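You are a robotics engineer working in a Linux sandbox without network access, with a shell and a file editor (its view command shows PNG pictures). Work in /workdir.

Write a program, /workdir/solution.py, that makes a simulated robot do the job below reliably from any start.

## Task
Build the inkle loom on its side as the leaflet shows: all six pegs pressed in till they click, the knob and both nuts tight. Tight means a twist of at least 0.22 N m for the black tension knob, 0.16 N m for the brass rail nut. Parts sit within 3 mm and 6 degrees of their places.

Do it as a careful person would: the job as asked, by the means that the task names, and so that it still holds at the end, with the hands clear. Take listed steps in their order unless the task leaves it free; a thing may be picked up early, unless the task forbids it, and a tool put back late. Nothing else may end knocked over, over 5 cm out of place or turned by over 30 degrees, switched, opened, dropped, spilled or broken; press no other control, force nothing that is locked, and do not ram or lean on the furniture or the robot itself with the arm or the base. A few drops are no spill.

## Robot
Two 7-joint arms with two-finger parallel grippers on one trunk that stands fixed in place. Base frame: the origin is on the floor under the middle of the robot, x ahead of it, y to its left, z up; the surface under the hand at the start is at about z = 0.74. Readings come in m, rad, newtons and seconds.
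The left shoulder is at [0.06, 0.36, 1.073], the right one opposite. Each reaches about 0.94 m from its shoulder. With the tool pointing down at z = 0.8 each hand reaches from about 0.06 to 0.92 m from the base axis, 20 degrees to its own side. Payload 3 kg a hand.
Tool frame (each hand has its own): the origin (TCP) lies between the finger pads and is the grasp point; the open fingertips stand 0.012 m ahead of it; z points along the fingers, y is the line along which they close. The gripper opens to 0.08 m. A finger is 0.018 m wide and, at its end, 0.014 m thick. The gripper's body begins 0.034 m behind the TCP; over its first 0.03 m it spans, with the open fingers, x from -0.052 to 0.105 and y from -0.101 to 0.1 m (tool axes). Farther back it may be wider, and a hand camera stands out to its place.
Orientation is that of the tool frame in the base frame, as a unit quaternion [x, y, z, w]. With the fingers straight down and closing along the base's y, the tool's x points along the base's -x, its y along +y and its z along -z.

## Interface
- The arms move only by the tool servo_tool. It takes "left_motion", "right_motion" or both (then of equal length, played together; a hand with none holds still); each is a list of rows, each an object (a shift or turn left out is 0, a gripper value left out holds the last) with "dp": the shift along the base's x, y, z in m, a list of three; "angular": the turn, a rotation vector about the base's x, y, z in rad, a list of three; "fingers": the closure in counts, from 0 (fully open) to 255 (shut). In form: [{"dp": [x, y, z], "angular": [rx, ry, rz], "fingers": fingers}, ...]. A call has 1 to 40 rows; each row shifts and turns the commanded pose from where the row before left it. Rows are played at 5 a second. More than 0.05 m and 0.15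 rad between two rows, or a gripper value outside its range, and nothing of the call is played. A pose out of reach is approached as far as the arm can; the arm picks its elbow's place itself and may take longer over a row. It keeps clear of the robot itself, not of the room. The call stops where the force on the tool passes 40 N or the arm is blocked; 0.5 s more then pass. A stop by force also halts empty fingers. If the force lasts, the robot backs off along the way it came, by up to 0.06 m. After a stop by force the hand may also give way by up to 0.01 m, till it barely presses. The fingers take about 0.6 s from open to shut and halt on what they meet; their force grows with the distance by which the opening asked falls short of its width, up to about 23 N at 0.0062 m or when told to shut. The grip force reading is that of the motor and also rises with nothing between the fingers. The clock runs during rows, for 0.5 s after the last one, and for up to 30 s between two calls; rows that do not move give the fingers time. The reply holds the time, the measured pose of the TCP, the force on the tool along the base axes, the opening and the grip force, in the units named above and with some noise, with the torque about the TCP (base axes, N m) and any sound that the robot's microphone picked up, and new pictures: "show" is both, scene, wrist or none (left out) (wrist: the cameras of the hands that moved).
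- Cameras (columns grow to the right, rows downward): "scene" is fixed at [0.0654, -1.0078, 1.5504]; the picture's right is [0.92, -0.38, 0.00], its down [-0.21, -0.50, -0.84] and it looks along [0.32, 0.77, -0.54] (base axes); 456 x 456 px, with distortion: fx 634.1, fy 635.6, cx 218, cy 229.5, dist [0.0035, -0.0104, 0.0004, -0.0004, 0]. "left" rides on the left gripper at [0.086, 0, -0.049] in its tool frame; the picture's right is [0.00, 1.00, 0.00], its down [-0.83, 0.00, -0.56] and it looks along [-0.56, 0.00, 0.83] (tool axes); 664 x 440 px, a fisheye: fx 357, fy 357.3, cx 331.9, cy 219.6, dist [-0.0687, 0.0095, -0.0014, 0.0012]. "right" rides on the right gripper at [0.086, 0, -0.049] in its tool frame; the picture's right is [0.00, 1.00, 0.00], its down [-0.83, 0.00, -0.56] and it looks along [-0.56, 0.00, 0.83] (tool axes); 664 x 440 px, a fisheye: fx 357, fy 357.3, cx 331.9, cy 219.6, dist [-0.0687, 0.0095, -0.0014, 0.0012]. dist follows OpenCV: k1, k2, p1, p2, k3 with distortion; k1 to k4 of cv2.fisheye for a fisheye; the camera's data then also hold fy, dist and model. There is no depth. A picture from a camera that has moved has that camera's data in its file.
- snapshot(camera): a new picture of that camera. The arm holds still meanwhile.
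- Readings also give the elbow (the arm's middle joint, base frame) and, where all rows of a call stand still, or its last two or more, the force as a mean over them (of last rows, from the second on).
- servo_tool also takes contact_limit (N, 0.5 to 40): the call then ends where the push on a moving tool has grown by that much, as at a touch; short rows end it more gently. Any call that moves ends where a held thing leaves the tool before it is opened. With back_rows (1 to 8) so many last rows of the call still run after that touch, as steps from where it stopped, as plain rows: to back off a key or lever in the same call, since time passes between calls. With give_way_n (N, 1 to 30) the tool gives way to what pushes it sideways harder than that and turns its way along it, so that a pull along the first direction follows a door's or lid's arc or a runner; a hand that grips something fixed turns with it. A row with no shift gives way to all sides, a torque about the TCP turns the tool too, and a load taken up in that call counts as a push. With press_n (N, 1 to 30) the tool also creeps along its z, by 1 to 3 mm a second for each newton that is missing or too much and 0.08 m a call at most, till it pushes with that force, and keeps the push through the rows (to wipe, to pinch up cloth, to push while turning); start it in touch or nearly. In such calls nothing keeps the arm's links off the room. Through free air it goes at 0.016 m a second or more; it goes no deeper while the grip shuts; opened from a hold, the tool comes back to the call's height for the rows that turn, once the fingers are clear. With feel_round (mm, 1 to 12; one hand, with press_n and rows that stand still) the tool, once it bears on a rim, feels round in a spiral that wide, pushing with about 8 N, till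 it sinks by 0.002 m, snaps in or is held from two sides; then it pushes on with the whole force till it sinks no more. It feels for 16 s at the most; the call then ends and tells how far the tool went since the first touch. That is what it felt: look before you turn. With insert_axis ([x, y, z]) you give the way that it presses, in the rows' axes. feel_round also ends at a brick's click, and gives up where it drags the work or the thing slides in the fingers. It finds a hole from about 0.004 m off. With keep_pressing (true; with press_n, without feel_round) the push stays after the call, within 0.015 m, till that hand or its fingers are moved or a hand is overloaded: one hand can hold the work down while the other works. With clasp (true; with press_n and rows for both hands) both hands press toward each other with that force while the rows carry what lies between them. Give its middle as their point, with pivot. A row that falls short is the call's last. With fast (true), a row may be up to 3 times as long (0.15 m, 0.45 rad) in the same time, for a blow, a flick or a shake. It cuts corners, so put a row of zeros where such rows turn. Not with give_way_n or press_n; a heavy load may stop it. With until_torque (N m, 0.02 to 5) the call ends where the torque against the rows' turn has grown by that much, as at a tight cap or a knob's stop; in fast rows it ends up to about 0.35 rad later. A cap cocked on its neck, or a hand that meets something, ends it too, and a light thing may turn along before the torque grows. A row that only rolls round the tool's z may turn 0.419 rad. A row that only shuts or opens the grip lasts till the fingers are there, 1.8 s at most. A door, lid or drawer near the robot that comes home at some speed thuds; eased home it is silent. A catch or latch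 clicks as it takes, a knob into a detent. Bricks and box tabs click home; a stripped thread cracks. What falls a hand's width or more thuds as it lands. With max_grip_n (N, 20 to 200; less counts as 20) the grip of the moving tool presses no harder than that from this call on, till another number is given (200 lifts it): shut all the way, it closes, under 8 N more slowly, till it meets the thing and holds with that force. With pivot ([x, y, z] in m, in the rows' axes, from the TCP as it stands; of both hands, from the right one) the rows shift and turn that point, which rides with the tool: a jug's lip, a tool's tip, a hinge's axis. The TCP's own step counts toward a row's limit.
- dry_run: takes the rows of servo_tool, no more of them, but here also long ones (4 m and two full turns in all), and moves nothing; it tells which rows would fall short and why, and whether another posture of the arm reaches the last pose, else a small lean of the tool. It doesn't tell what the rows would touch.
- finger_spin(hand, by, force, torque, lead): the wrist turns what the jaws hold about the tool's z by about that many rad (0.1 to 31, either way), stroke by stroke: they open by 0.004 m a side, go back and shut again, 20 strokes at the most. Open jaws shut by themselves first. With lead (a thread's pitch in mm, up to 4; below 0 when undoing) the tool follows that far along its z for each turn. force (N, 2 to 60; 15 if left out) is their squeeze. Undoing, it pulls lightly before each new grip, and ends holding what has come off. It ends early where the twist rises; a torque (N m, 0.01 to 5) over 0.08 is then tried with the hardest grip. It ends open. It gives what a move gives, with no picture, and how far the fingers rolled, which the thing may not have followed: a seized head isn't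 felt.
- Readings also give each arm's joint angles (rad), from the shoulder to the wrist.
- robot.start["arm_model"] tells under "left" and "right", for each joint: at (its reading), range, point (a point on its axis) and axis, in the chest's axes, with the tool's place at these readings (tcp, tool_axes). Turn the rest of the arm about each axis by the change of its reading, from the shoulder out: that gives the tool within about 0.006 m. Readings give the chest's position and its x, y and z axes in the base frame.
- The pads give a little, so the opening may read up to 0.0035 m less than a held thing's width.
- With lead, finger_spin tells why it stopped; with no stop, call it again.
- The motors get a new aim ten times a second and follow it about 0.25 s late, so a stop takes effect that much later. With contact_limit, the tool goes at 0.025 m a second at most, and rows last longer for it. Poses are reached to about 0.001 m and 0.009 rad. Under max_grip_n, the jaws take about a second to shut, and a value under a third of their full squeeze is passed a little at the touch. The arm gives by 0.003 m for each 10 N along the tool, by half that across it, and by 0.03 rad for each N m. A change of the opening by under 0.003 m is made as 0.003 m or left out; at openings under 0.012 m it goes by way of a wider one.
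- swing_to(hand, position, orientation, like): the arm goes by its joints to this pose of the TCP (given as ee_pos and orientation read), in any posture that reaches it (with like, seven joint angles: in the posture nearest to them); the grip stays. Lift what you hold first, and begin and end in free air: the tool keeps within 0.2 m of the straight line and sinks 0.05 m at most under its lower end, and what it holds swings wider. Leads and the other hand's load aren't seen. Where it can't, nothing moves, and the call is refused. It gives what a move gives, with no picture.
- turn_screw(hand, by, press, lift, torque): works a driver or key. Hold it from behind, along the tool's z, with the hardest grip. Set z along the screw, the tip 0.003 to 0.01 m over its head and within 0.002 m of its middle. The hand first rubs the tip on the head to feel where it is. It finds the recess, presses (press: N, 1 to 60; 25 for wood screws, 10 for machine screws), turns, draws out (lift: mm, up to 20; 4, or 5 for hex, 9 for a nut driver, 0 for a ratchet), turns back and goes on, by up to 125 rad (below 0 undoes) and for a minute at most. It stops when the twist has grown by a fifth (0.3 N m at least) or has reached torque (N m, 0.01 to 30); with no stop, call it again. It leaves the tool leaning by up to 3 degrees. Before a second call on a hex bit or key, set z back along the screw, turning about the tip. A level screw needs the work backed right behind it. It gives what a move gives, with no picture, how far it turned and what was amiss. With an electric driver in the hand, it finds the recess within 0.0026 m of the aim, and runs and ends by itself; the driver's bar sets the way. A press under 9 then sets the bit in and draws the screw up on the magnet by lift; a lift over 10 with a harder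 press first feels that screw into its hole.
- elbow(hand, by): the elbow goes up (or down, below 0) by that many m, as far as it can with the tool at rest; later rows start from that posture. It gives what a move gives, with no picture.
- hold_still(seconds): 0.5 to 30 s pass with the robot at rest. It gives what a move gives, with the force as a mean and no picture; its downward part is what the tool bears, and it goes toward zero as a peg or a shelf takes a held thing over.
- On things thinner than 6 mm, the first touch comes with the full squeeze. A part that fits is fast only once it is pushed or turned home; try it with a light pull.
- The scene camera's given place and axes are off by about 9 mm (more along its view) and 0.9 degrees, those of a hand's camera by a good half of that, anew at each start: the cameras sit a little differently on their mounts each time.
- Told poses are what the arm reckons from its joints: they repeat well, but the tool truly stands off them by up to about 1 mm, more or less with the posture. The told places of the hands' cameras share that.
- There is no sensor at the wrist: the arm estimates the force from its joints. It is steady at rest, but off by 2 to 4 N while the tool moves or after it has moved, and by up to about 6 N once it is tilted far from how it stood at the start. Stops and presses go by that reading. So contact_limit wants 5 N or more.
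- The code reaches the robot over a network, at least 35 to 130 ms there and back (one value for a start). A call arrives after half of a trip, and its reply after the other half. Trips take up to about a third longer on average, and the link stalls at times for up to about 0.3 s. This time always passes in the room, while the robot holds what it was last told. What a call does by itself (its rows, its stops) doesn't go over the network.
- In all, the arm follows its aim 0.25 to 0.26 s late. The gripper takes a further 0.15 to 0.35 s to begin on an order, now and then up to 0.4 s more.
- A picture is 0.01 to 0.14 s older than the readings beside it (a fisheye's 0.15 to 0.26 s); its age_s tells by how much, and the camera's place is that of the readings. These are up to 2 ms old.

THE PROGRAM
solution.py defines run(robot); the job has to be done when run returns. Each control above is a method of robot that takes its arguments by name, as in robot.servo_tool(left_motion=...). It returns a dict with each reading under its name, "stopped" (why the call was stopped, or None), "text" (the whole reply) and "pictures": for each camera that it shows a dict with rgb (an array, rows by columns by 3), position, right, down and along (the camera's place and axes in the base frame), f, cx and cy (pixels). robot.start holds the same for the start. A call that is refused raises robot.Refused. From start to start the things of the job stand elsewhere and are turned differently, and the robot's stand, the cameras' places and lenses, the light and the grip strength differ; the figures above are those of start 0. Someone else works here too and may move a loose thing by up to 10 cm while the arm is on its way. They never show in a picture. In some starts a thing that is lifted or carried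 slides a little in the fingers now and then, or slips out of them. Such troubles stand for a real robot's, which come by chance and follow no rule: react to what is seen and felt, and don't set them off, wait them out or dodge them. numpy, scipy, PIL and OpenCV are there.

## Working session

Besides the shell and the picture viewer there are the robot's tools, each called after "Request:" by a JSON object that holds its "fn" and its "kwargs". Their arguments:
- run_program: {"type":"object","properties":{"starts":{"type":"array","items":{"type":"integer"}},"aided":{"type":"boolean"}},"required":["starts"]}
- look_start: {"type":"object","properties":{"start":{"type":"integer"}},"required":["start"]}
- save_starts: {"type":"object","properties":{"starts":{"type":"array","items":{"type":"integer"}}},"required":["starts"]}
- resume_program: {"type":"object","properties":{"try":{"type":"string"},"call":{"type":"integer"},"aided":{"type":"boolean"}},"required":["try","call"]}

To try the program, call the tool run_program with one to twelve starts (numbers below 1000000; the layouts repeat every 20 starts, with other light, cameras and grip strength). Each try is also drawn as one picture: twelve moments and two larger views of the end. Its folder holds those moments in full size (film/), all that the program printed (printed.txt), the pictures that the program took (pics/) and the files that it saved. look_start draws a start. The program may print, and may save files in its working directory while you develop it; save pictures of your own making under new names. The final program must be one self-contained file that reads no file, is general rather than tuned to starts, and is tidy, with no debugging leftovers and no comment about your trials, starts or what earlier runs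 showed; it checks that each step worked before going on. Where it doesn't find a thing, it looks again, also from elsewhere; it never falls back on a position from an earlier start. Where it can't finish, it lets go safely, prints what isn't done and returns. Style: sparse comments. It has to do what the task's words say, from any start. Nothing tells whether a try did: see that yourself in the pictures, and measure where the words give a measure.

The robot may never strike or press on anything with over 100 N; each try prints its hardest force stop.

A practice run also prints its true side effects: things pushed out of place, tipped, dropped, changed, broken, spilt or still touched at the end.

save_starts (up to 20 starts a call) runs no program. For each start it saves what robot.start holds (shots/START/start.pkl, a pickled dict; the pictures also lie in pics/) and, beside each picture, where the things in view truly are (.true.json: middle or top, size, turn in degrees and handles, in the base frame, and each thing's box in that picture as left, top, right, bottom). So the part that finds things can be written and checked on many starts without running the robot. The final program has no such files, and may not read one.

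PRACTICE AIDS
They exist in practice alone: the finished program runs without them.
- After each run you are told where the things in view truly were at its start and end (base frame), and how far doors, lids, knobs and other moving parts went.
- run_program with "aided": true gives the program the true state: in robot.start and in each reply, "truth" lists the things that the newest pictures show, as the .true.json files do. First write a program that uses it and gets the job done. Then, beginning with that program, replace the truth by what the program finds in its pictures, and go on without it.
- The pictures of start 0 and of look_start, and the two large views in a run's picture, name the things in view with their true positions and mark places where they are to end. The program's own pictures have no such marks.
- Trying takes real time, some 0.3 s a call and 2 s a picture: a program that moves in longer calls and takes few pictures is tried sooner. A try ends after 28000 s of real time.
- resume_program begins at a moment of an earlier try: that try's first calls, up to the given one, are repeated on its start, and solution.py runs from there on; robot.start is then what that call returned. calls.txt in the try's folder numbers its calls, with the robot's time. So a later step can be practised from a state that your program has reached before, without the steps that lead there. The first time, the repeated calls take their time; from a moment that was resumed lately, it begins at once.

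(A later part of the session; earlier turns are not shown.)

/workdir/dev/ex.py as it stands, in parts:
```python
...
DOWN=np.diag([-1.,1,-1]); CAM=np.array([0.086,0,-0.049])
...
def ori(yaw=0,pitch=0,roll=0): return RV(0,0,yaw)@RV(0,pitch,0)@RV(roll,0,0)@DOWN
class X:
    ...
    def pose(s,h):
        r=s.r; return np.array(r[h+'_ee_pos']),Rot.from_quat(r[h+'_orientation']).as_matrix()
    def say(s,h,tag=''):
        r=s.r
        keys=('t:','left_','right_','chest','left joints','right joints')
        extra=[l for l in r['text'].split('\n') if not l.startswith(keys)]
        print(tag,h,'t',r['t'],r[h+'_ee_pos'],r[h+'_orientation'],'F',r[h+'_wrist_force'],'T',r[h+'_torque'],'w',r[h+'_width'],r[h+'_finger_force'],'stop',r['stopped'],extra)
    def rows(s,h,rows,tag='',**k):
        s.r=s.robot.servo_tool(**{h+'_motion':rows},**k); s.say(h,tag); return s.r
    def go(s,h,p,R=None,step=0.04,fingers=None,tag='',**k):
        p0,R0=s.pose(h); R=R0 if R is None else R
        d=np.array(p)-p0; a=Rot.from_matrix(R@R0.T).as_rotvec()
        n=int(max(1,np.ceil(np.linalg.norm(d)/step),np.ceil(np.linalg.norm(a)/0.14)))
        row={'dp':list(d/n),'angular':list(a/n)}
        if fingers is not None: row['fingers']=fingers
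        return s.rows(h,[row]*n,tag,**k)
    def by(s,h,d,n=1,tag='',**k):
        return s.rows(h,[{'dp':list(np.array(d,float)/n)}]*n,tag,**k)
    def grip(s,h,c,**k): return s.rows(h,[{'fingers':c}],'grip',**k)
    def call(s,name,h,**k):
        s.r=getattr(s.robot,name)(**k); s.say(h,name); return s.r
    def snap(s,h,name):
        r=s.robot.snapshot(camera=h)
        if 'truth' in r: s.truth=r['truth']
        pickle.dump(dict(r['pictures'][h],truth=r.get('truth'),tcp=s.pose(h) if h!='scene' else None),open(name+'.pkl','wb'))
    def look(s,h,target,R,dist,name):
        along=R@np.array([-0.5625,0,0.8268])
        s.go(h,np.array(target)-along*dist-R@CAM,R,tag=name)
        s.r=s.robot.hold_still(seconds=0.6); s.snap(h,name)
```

View /workdir/dev/a.png

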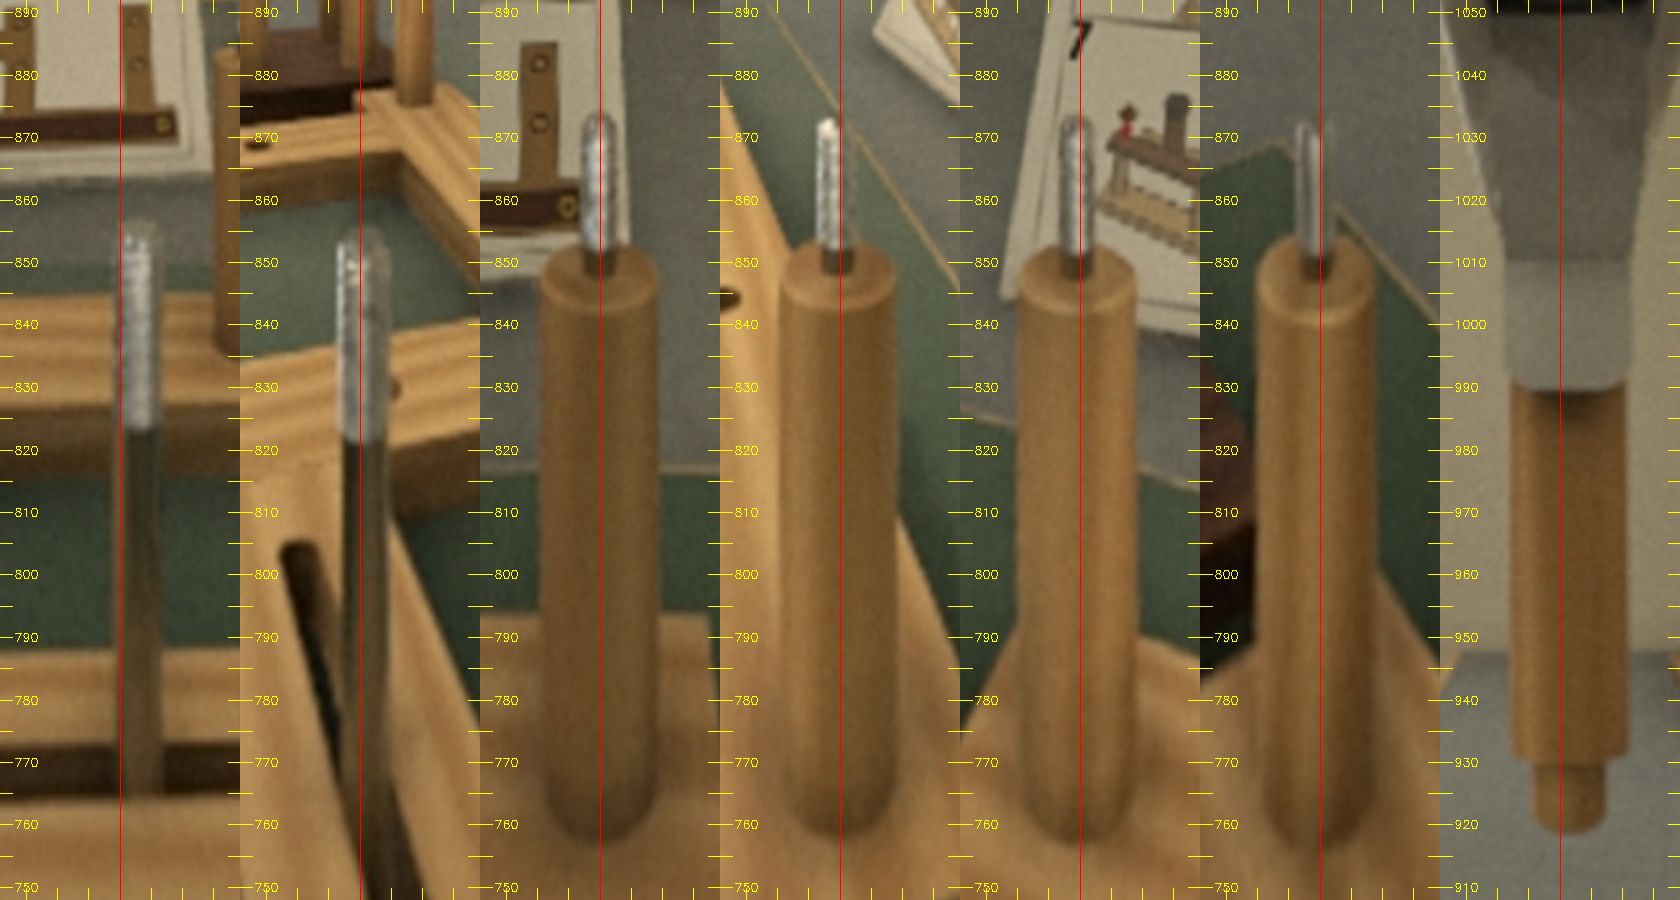

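View /workdir/dev/b.png

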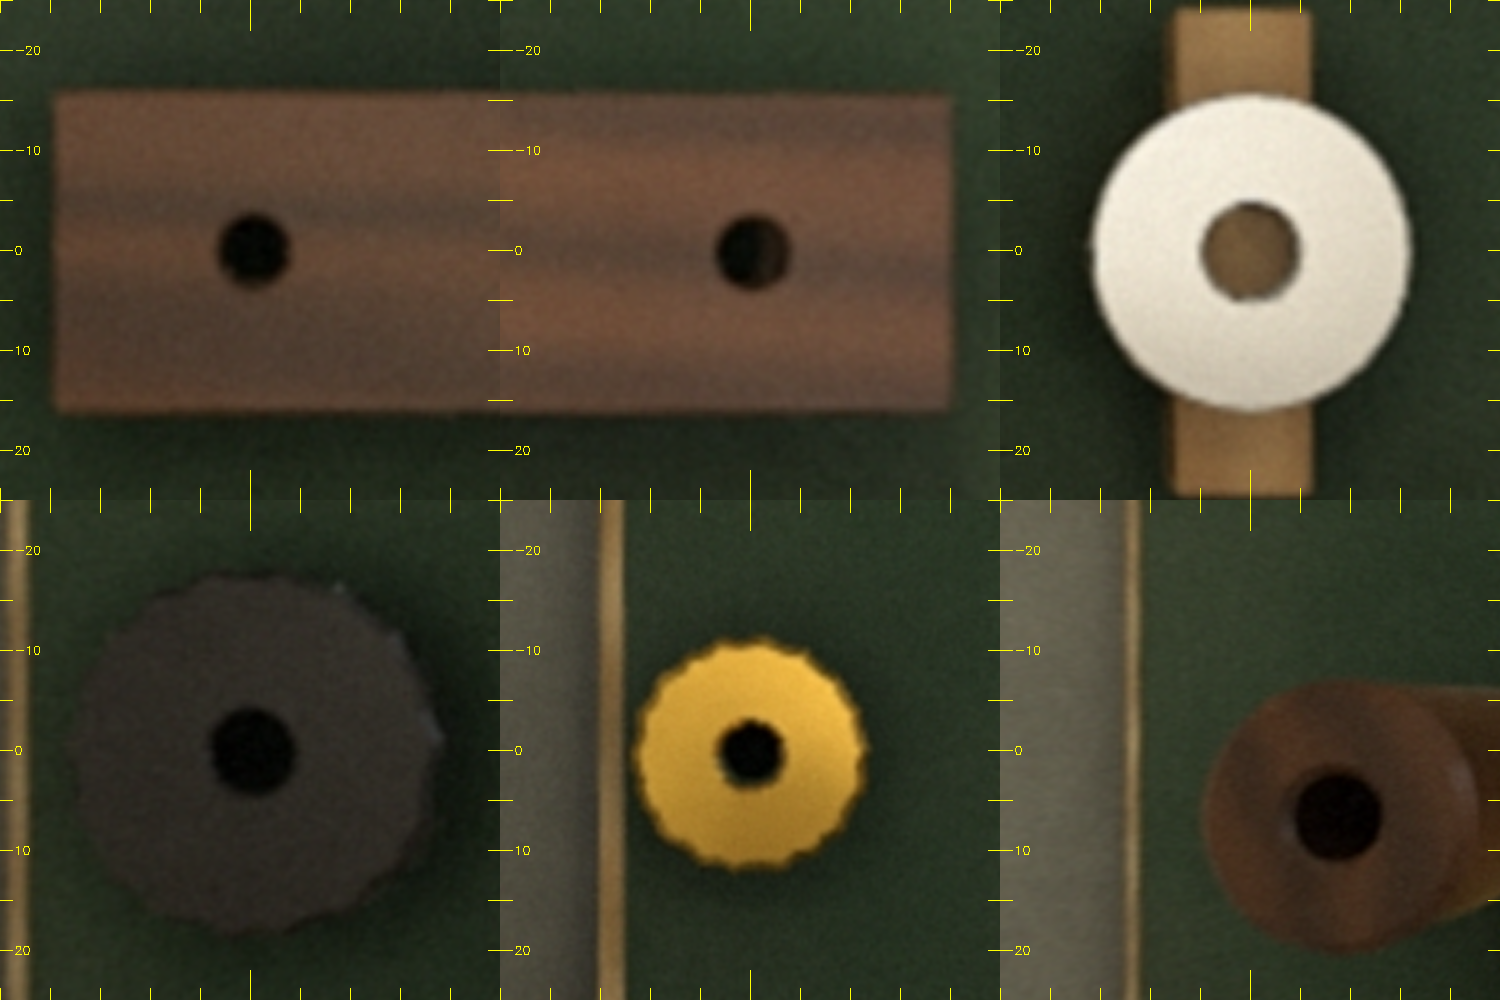

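```bash
cd /workdir; sed -i "s/'stop',r\['stopped'\],extra)/'q',r[h+'_joint angles'],'stop',r['stopped'],extra)/" dev/ex.py; cat > solution.py <<'E'
import sys; sys.path.insert(0,'/workdir/dev')
from ex import *
def run(robot):
    x=X(robot); h='right'
    x.go('left',[0.4,0.5,1.1],DOWN)
    x.snap=lambda *a:None
    i=0
    for yaw,pitch,d,t in [(0,-0.5,0.18,[0.5,-0.12,0.95]),(1.3,-0.5,0.18,[0.5,-0.12,0.95]),(0.,-0.5,0.17,[0.615,-0.16,0.96]),(1.3,-0.5,0.17,[0.615,-0.16,0.96]),
        (0.,-0.5,0.17,[0.615,0.16,0.96]),(1.0,-0.4,0.19,[0.615,0.16,0.97]),
        (0,0.55,0.25,[0.403,-0.043,0.87]),(0,0.55,0.17,[0.403,-0.2,0.87]),(0,0.55,0.17,[0.403,0.11,0.87]),(0,0.55,0.14,[0.476,-0.33,0.86]),
        (0,-0.65,0.19,[0.5,-0.36,0.89]),(1.2,-0.65,0.19,[0.62,-0.33,0.89])]:
        x.look(h,t,ori(yaw,pitch),d,f'v{i}'); i+=1
    x.call('swing_to',h,hand=h,position=[0.5,-0.3,1.0],orientation=[0,1,0,0],like=[0.1,-0.1,0,2.3,0,0.9,0.2])
    for p,yaw in (([0.3,-0.2,0.95],0),([0.26,0.05,0.95],0),([0.26,0.15,0.95],0),([0.6,0.15,0.95],0),([0.6,0.15,0.95],1.5),([0.36,-0.4,0.95],1.5),([0.36,-0.4,0.95],-1.5),([0.7,-0.4,0.95],-1.5),([0.5,-0.1,0.95],0)):
        x.go(h,p,ori(yaw))
    for p,yaw in (([0.3,-0.2,0.95],0),([0.26,0.05,0.95],0),([0.6,0.15,0.95],1.5),([0.36,-0.4,0.95],-1.5),([0.5,-0.1,0.95],0)):
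        try: x.call('swing_to',h,hand=h,position=p,orientation=list(Rot.from_matrix(ori(yaw)).as_quat()),like=[0.1,-0.1,0,2.3,0,0.9,0.2])
        except robot.Refused as e: print('refused',e)
        x.by(h,[0,0,-0.02],2)
E
```

```text
(no output)
```

Request:
{"fn": "run_program", "kwargs": {"starts": [0], "aided": true}}

```text
start 0: the program ran to its end; ended at 93 s after 45 calls; force stops 0; side effects: none; picture: runs/007_start0/film.png
truly, at the start (base frame, m): loom frame middle [0.542, 0.001, 0.812], turned 90.0 degrees; steel loom washer middle [0.473, -0.293, 0.758], turned -90.0 degrees; dark tension sleeve middle [0.619, -0.256, 0.785], turned 100.0 degrees; dark side rail middle [0.403, -0.043, 0.763], turned -90.0 degrees; warp peg middle [0.483, 0.282, 0.801], turned -90.0 degrees; warp peg middle [0.483, 0.227, 0.801], turned -90.0 degrees; warp peg middle [0.543, 0.282, 0.801], turned -90.0 degrees; warp peg middle [0.543, 0.227, 0.801], turned -90.0 degrees; warp peg middle [0.603, 0.282, 0.801], turned -90.0 degrees; warp peg middle [0.603, 0.227, 0.801], turned -90.0 degrees; black tension knob middle [0.48, -0.378, 0.758], turned -90.0 degrees; brass rail nut middle [0.549, -0.395, 0.758], turned -108.0 degrees; brass rail nut middle [0.657, -0.328, 0.758], turned -97.0 degrees; warp peg holder middle [0.543, 0.254, 0.759], turned -90.0 degrees; loom leaflet middle [0.863, 0.049, 0.873], turned -86.0 degrees; green project board middle [0.533, -0.043, 0.748], turned -90.0 degrees
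truly, at the end (base frame, m): loom frame middle [0.542, 0.001, 0.812], turned 90.0 degrees; steel loom washer middle [0.473, -0.293, 0.758], turned -90.0 degrees; dark tension sleeve middle [0.619, -0.256, 0.785], turned 100.0 degrees; dark side rail middle [0.403, -0.043, 0.763], turned -90.0 degrees; warp peg middle [0.483, 0.282, 0.801], turned -90.0 degrees; warp peg middle [0.483, 0.227, 0.801], turned -90.0 degrees; warp peg middle [0.543, 0.282, 0.801], turned -90.0 degrees; warp peg middle [0.543, 0.227, 0.801], turned -90.0 degrees; warp peg middle [0.603, 0.282, 0.801], turned -90.0 degrees; warp peg middle [0.603, 0.227, 0.801], turned -90.0 degrees; black tension knob middle [0.48, -0.378, 0.758], turned -90.0 degrees; brass rail nut middle [0.549, -0.395, 0.758], turned -108.0 degrees; brass rail nut middle [0.657, -0.328, 0.758], turned -97.0 degrees; green project board middle [0.533, -0.043, 0.748], turned -90.0 degrees; warp peg holder middle [0.543, 0.254, 0.759], turned -90.0 degrees; loom leaflet middle [0.863, 0.049, 0.873], turned -86.0 degrees
387, 2.978, 0.325, 0.78, -1.859] stop None []
 right t 68.9 [0.3601, -0.3995, 0.9502] [0.683, 0.731, 0.002, 0.0] F [1.0, -0.5, -0.6] T [-0.02, 0.06, 0.08] w 0.0799 0.0 q [-0.948, -0.888, 0.958, 2.922, 0.843, 1.026, 0.761] stop None []
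 right t 71.4 [0.7001, -0.4, 0.9503] [0.681, 0.733, 0.001, -0.002] F [-0.4, 0.1, -0.1] T [0.01, -0.13, 0.02] w 0.0799 0.0 q [-2.29, -0.744, 2.046, 1.785, 0.747, 1.098, 0.986] stop None []
 right t 74.2 [0.4993, -0.0996, 0.95] [-0.003, 1.0, -0.003, 0.001] F [-1.5, -0.4, -1.1] T [0.2, -0.46, -0.01] w 0.0799 0.1 q [-1.414, -0.169, 1.948, 2.33, 0.218, 0.763, 0.372] stop None []
swing_to right t 77.4 [0.3, -0.1998, 0.9502] [0.001, 1.0, 0.0, 0.002] F [0.2, -0.6, -1.6] T [0.22, -0.07, 0.09] w 0.0799 0.1 q [0.075, -0.761, 0.642, 2.995, 0.564, 0.878, 0.192] stop None []
 right t 78.3 [0.3, -0.1997, 0.9298] [0.001, 1.0, -0.001, 0.001] F [-0.1, 0.1, 0.4] T [0.11, -0.12, 0.19] w 0.0799 0.0 q [0.073, -0.688, 0.674, 3.014, 0.588, 0.789, 0.188] stop None []
swing_to right t 80.2 [0.26, 0.0505, 0.9497] [-0.001, 1.0, 0.0, -0.001] F [0.9, -1.1, 0.0] T [0.16, -0.09, 0.08] w 0.0799 0.2 q [0.326, -0.119, 0.798, 2.515, 0.131, 0.714, 1.019] stop None []
 right t 81.2 [0.2595, 0.0502, 0.9303] [-0.001, 1.0, 0.001, -0.001] F [0.6, 0.7, 1.5] T [0.0, 0.07, 0.27] w 0.0799 0.1 q [0.314, -0.059, 0.81, 2.529, 0.077, 0.654, 1.059] stop None []
swing_to right t 84.4 [0.6001, 0.1504, 0.9497] [-0.682, 0.731, 0.0, 0.0] F [-0.1, -0.6, -0.7] T [0.05, -0.05, 0.19] w 0.0799 0.0 q [0.787, 0.738, -0.044, 1.286, 0.033, 1.117, -0.759] stop None []
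 right t 85.4 [0.6001, 0.1501, 0.9303] [-0.681, 0.732, 0.0, 0.0] F [-1.8, 0.3, 0.9] T [0.0, -0.25, 0.16] w 0.0799 0.0 q [0.785, 0.759, -0.04, 1.304, 0.031, 1.079, -0.757] stop None []
swing_to right t 88.8 [0.3599, -0.4, 0.9501] [0.681, 0.732, 0.002, 0.0] F [0.4, -0.3, 1.5] T [0.21, -0.05, 0.0] w 0.0799 0.0 q [-0.586, -0.663, 0.552, 2.965, 0.463, 0.817, 1.035] stop None []
 right t 89.8 [0.36, -0.3998, 0.9306] [0.681, 0.733, 0.001, 0.0] F [-1.5, 0.7, 2.9] T [-0.01, -0.29, 0.2] w 0.0799 0.1 q [-0.59, -0.595, 0.572, 2.983, 0.476, 0.735, 1.033] stop None []
swing_to right t 92.1 [0.5002, -0.0995, 0.9501] [-0.001, 1.0, -0.001, 0.001] F [-0.3, -0.2, 0.9] T [0.0, -0.16, 0.06] w 0.0799 0.0 q [0.269, 0.065, 0.265, 2.334, -0.028, 0.745, 0.553] stop None []
 right t 93.1 [0.5002, -0.1002, 0.9299] [0.0, 1.0, 0.0, 0.001] F [0.8, 1.1, 0.3] T [-0.14, 0.07, 0.11] w 0.0799 0.0 q [0.271, 0.105, 0.262, 2.346, -0.044, 0.695, 0.565] stop None []
```

```bash
cd /workdir; sed -E 's/F \[.*\] w [0-9.]+ [0-9.-]+//' runs/007_start0/printed.txt | cut -c1-300
```

```text
 left t 2.4 [0.3993, 0.4999, 1.0999] [0.0, 1.0, -0.002, 0.001]  q [-0.126, -0.606, -0.236, 2.56, -0.14, 1.176, -0.265] stop None []
v0 right t 3.7 [0.4385, -0.121, 1.0305] [0.002, 0.969, -0.001, 0.246]  q [0.115, -0.447, 0.511, 2.745, -0.194, 0.389, 0.796] stop None []
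v1 right t 7.5 [0.4842, -0.1788, 1.0305] [-0.588, 0.769, 0.15, 0.202]  q [1.073, -0.428, -0.763, 2.632, 0.244, 0.546, -1.182] stop None []
v2 right t 11.2 [0.5623, -0.1607, 1.0354] [-0.002, 0.97, 0.003, 0.244]  q [0.337, -0.126, 0.035, 2.47, -0.473, 0.367, 0.777] stop None []
v3 right t 15.0 [0.6012, -0.2106, 1.0356] [-0.586, 0.771, 0.15, 0.198]  q [0.614, 0.003, -0.436, 2.232, 0.66, 0.787, -1.567] stop None []
v4 right t 18.7 [0.5626, 0.1601, 1.0358] [0.001, 0.97, 0.001, 0.244]  q [1.283, 0.466, -0.492, 1.698, -0.243, 0.714, 1.035] stop None []
v5 right t 22.0 [0.581, 0.1093, 1.0619] [-0.47, 0.859, 0.099, 0.179]  q [0.777, 0.297, -0.063, 1.827, 0.223, 0.634, -0.436] stop None []
v6 right t 25.8 [0.4387, -0.0433, 1.0326] [-0.001, 0.962, -0.001, -0.274]  q [0.75, 0.161, -0.18, 1.941, 0.312, 1.531, 0.471] stop None []
v7 right t 28.5 [0.4424, -0.2002, 0.9532] [0.0, 0.962, -0.001, -0.271]  q [0.6, 0.08, -0.283, 2.26, 0.19, 1.337, 0.22] stop None []
v8 right t 31.8 [0.4421, 0.1108, 0.9531] [0.002, 0.963, -0.002, -0.271]  q [0.867, 0.538, -0.117, 1.597, 0.426, 1.447, 0.611] stop None []
v9 right t 36.0 [0.5168, -0.3306, 0.9133] [0.001, 0.962, -0.001, -0.272]  q [0.51, 0.307, -0.475, 2.098, 0.15, 1.33, -0.061] stop None []
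v10 right t 40.7 [0.4175, -0.3596, 0.9641] [0.0, 0.948, -0.001, 0.318]  q [0.283, -0.473, -0.644, 2.929, -1.887, 0.045, 1.48] stop None []
v11 right t 44.0 [0.5417, -0.3937, 0.9625] [-0.397, 0.86, 0.132, 0.291]  q [1.883, -0.534, -2.119, 2.049, -2.85, -0.569, 1.686] stop None ['right hand out of reach, approached as far as the arm can: row 7 (row 7: joint 5, 6 at its end (1 is at the shoulder); short by 0.01 m and 0.07 rad)']
swing_to right t 50.1 [0.5002, -0.3001, 0.9998] [0.0, 1.0, 0.002, 0.0]  q [0.129, -0.213, 0.003, 2.508, 0.007, 0.846, 0.129] stop None []
 right t 51.9 [0.2992, -0.1997, 0.9501] [0.002, 1.0, -0.004, 0.003]  q [0.398, -0.67, 0.25, 3.019, 0.206, 0.787, 0.452] stop None []
 right t 53.9 [0.2597, 0.0502, 0.9499] [-0.002, 1.0, 0.001, -0.003]  q [0.468, -0.103, 0.653, 2.513, 0.106, 0.716, 1.035] stop None []
 right t 55.0 [0.2611, 0.1497, 0.95] [-0.001, 1.0, 0.0, 0.002]  q [0.532, 0.202, 0.674, 2.201, -0.182, 0.791, 1.323] stop None []
 right t 57.4 [0.5998, 0.1494, 0.9502] [0.0, 1.0, 0.0, -0.004]  q [0.469, 0.785, 0.419, 1.271, -0.314, 1.155, 0.906] stop None []
 right t 60.2 [0.5997, 0.1509, 0.9497] [-0.681, 0.733, 0.004, 0.001]  q [0.314, 0.852, 0.665, 1.269, -0.517, 1.187, -0.499] stop None []
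 right t 64.0 [0.3595, -0.3994, 0.9498] [-0.681, 0.733, 0.0, 0.002]  q [-0.447, -0.628, 0.387, 2.978, 0.325, 0.78, -1.859] stop None []
 right t 68.9 [0.3601, -0.3995, 0.9502] [0.683, 0.731, 0.002, 0.0]  q [-0.948, -0.888, 0.958, 2.922, 0.843, 1.026, 0.761] stop None []
 right t 71.4 [0.7001, -0.4, 0.9503] [0.681, 0.733, 0.001, -0.002]  q [-2.29, -0.744, 2.046, 1.785, 0.747, 1.098, 0.986] stop None []
 right t 74.2 [0.4993, -0.0996, 0.95] [-0.003, 1.0, -0.003, 0.001]  q [-1.414, -0.169, 1.948, 2.33, 0.218, 0.763, 0.372] stop None []
swing_to right t 77.4 [0.3, -0.1998, 0.9502] [0.001, 1.0, 0.0, 0.002]  q [0.075, -0.761, 0.642, 2.995, 0.564, 0.878, 0.192] stop None []
 right t 78.3 [0.3, -0.1997, 0.9298] [0.001, 1.0, -0.001, 0.001]  q [0.073, -0.688, 0.674, 3.014, 0.588, 0.789, 0.188] stop None []
swing_to right t 80.2 [0.26, 0.0505, 0.9497] [-0.001, 1.0, 0.0, -0.001]  q [0.326, -0.119, 0.798, 2.515, 0.131, 0.714, 1.019] stop None []
 right t 81.2 [0.2595, 0.0502, 0.9303] [-0.001, 1.0, 0.001, -0.001]  q [0.314, -0.059, 0.81, 2.529, 0.077, 0.654, 1.059] stop None []
swing_to right t 84.4 [0.6001, 0.1504, 0.9497] [-0.682, 0.731, 0.0, 0.0]  q [0.787, 0.738, -0.044, 1.286, 0.033, 1.117, -0.759] stop None []
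 right t 85.4 [0.6001, 0.1501, 0.9303] [-0.681, 0.732, 0.0, 0.0]  q [0.785, 0.759, -0.04, 1.304, 0.031, 1.079, -0.757] stop None []
swing_to right t 88.8 [0.3599, -0.4, 0.9501] [0.681, 0.732, 0.002, 0.0]  q [-0.586, -0.663, 0.552, 2.965, 0.463, 0.817, 1.035] stop None []
 right t 89.8 [0.36, -0.3998, 0.9306] [0.681, 0.733, 0.001, 0.0]  q [-0.59, -0.595, 0.572, 2.983, 0.476, 0.735, 1.033] stop None []
swing_to right t 92.1 [0.5002, -0.0995, 0.9501] [-0.001, 1.0, -0.001, 0.001]  q [0.269, 0.065, 0.265, 2.334, -0.028, 0.745, 0.553] stop None []
 right t 93.1 [0.5002, -0.1002, 0.9299] [0.0, 1.0, 0.0, 0.001]  q [0.271, 0.105, 0.262, 2.346, -0.044, 0.695, 0.565] stop None []
```

```bash
cd /workdir; cat >> dev/ex.py <<'E'
def fine(x,h,p,R,tip=np.zeros(3),tol=0.0003,n=5):
    want=np.array(p)+R@tip
    for k in range(n):
        p0,R0=x.pose(h); e=want-(p0+R0@tip); a=Rot.from_matrix(R@R0.T).as_rotvec()
        if np.linalg.norm(e[:2])<tol and abs(e[2])<0.001 and np.linalg.norm(a)<0.012: break
        if np.linalg.norm(a)<0.012: x.r=x.robot.servo_tool(**{h+'_motion':[{'dp':list(e*0.8)}]})
        else: x.r=x.robot.servo_tool(**{h+'_motion':[{'dp':list(p-p0),'angular':list(a)}]})
    x.say(h,'fine%d'%k)
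E
sed -i "s/'q',r\[h+'_joint angles'\],//" dev/ex.py
cat > solution.py <<'E'
import sys; sys.path.insert(0,'/workdir/dev')
from ex import *
def run(robot):
    x=X(robot); h='left'
    x.go('right',[0.45,-0.4,1.05],DOWN)
    H=np.array([[0.4691,-0.0356],[0.532,-0.0349],[0.614,-0.0342],[0.6131,0.0658],[0.5304,0.1299],[0.4675,0.1294]])
    P=[[0.483,0.227],[0.483,0.282],[0.543,0.227],[0.543,0.282],[0.603,0.227],[0.603,0.282]]
    for i in range(6):
        print('--- peg',i)
        p=np.array(P[i])+[0.0,-0.0005]
        x.go(h,[*p,0.97],DOWN,fingers=110)
        x.go(h,[*p,0.87],DOWN)
        x.go(h,[*p,0.841],DOWN,step=0.01); fine(x,h,[*p,0.841],DOWN)
        x.grip(h,255)
        p0,R0=x.pose(h); tip=R0.T@(np.array([*p,0.756])-p0)
        x.by(h,[0,0,0.02],3); x.by(h,[0,0,0.11],3)
        t=H[i]+[0,[0,0.0007,0.0014,0.0025,0,0][i]]
        x.go(h,[*t,0.97],DOWN)
        x.go(h,[*t,0.87],DOWN)
        x.go(h,[*t,0.857],DOWN,step=0.01)
        fine(x,h,np.array([*t,0.772])-DOWN@tip,DOWN,tip)
        x.call('hold_still',h,seconds=0.5); x.snap(h,f'p{i}a')
        if i<3:
            for k in range(11):
                r=x.by(h,[0,0,-0.002])
                if r['left_wrist_force'][2]>15: break
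            if i==2 and x.pose(h)[0][2]>0.85:
                x.by(h,[0,0,0.008]); x.rows(h,[{}]*2,'feel',press_n=12,feel_round=4)
        elif i==3: x.rows(h,[{}]*2,'feel',press_n=12,feel_round=4)
        elif i==4: x.rows(h,[{}]*10,'press',press_n=18)
        else: x.by(h,[0,0,-0.025],5,contact_limit=12)
        x.snap(h,f'p{i}b')
        x.grip(h,110)
        x.go(h,[*t,0.87],DOWN,step=0.02)
        x.grip(h,255)
        x.go(h,[*t,0.866],DOWN)
        if i<2:
            for k in range(12):
                r=x.by(h,[0,0,-0.002])
                if r['left_wrist_force'][2]>30: break
        else: x.rows(h,[{}]*10,'press',press_n=30)
        x.go(h,[*t,0.97],DOWN)
E
```

```text
(no output)
```

Request:
{"fn": "run_program", "kwargs": {"starts": [0], "aided": true}}

```text
start 0: the program ran to its end; ended at 223 s after 203 calls; force stops 1, the hardest at 40 N; side effects: none; picture: runs/008_start0/film.png
truly, at the start (base frame, m): loom frame middle [0.542, 0.001, 0.812], turned 90.0 degrees; steel loom washer middle [0.473, -0.293, 0.758], turned -90.0 degrees; dark tension sleeve middle [0.619, -0.256, 0.785], turned 100.0 degrees; dark side rail middle [0.403, -0.043, 0.763], turned -90.0 degrees; warp peg middle [0.483, 0.282, 0.801], turned -90.0 degrees; warp peg middle [0.483, 0.227, 0.801], turned -90.0 degrees; warp peg middle [0.543, 0.282, 0.801], turned -90.0 degrees; warp peg middle [0.543, 0.227, 0.801], turned -90.0 degrees; warp peg middle [0.603, 0.282, 0.801], turned -90.0 degrees; warp peg middle [0.603, 0.227, 0.801], turned -90.0 degrees; black tension knob middle [0.48, -0.378, 0.758], turned -90.0 degrees; brass rail nut middle [0.549, -0.395, 0.758], turned -108.0 degrees; brass rail nut middle [0.657, -0.328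, 0.758], turned -97.0 degrees; warp peg holder middle [0.543, 0.254, 0.759], turned -90.0 degrees; loom leaflet middle [0.863, 0.049, 0.873], turned -86.0 degrees; green project board middle [0.533, -0.043, 0.748], turned -90.0 degrees
truly, at the end (base frame, m): loom frame middle [0.545, 0.007, 0.812], turned 87.0 degrees; steel loom washer middle [0.473, -0.293, 0.758], turned -90.0 degrees; dark tension sleeve middle [0.619, -0.257, 0.785], turned 100.0 degrees; dark side rail middle [0.403, -0.043, 0.763], turned -90.0 degrees; warp peg middle [0.533, -0.028, 0.803], turned -94.0 degrees; warp peg middle [0.47, -0.024, 0.803], turned -93.0 degrees; warp peg middle [0.622, 0.067, 0.804], turned -76.0 degrees; warp peg middle [0.615, -0.033, 0.803], turned -94.0 degrees; warp peg middle [0.549, 0.052, 0.76], turned -15.0 degrees; warp peg middle [0.57, 0.213, 0.777], turned -11.0 degrees; black tension knob middle [0.48, -0.378, 0.758], turned -90.0 degrees; brass rail nut middle [0.549, -0.396, 0.758], turned -108.0 degrees; brass rail nut middle [0.657, -0.329, 0.758], turned -97.0 degrees; warp peg holder middle [0.543, 0.254, 0.759], turned -90.0 degrees; green project board middle [0.533, -0.044, 0.748], turned -90.0 degrees; loom leaflet middle [0.863, 0.049, 0.873], turned -86.0 degrees
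, 1.0, -0.002, -0.002] F [0.5, 1.3, -2.6] T [-0.23, 0.06, 0.01] w 0.0181 23.4 stop None ['stops so far: 1, the hardest at 40 N']
 left t 209.2 [0.468, 0.13, 0.9704] [0.0, 1.0, -0.001, 0.001] F [0.1, 0.9, -0.9] T [-0.17, 0.07, 0.09] w 0.0181 23.1 stop None ['stops so far: 1, the hardest at 40 N']
 left t 210.4 [0.4674, 0.1296, 0.8702] [0.0, 1.0, -0.001, 0.001] F [0.8, 1.4, -1.4] T [-0.23, 0.13, 0.12] w 0.0181 23.1 stop None ['stops so far: 1, the hardest at 40 N']
 left t 211.3 [0.4677, 0.1288, 0.8563] [0.0, 1.0, -0.001, 0.001] F [2.6, 0.7, -2.2] T [-0.22, 0.24, 0.2] w 0.0181 22.8 stop None ['stops so far: 1, the hardest at 40 N']
fine2 left t 212.9 [0.4679, 0.1289, 0.8577] [0.0, 1.0, 0.003, 0.0] F [2.3, 0.1, -3.2] T [-0.15, 0.27, 0.1] w 0.0181 23.2 stop None ['stops so far: 1, the hardest at 40 N']
hold_still left t 213.9 [0.4679, 0.1289, 0.8577] [0.0, 1.0, 0.003, 0.0] F [2.6, 0.0, -3.1] T [-0.15, 0.3, 0.1] w 0.0181 22.4 stop None ['stops so far: 1, the hardest at 40 N']
 left t 215.2 [0.4683, 0.129, 0.8539] [0.0, 1.0, 0.003, -0.001] F [0.4, 1.3, -2.6] T [-0.23, -0.03, 0.13] w 0.0181 23.2 stop stopped in row 3 (left hand): the force on the tool changed by as much as was asked; the commanded pose now lies on the row's line, as far along as the tool got ['stops so far: 1, the hardest at 40 N', "stopped in row 3 (left hand): the force on the tool changed by as much as was asked; the commanded pose now lies on the row's line, as far along as the tool got"]
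grip left t 216.3 [0.4683, 0.129, 0.8538] [0.0, 1.0, 0.003, -0.001] F [0.5, 1.1, -2.5] T [-0.21, -0.01, 0.12] w 0.0451 0.0 stop None ['stops so far: 1, the hardest at 40 N']
 left t 217.1 [0.4674, 0.1301, 0.8698] [0.0, 1.0, -0.002, -0.002] F [0.7, 1.2, -1.2] T [-0.17, 0.01, 0.09] w 0.0451 0.1 stop None ['stops so far: 1, the hardest at 40 N']
grip left t 218.7 [0.4677, 0.1292, 0.8729] [0.0, 1.0, -0.003, 0.0] F [1.2, 0.8, 5.1] T [-0.18, 0.12, 0.06] w 0.0 18.2 stop None ['stops so far: 1, the hardest at 40 N']
 left t 219.5 [0.4692, 0.1286, 0.8729] [0.0, 1.0, -0.001, 0.004] F [1.0, 1.3, 18.0] T [-0.32, 0.24, 0.07] w 0.0 18.4 stop None ['stops so far: 1, the hardest at 40 N']
press left t 222.1 [0.4711, 0.1278, 0.8728] [0.0, 1.0, -0.003, 0.006] F [0.5, 0.6, 29.9] T [-0.34, 0.28, 0.11] w 0.0 17.9 stop None ['stops so far: 1, the hardest at 40 N']
 left t 223.2 [0.4634, 0.1314, 0.9553] [0.0, 1.0, 0.006, -0.003] F [1.3, 0.5, -3.0] T [-0.18, 0.15, 0.12] w 0.0 18.2 stop None ['stops so far: 1, the hardest at 40 N']
```

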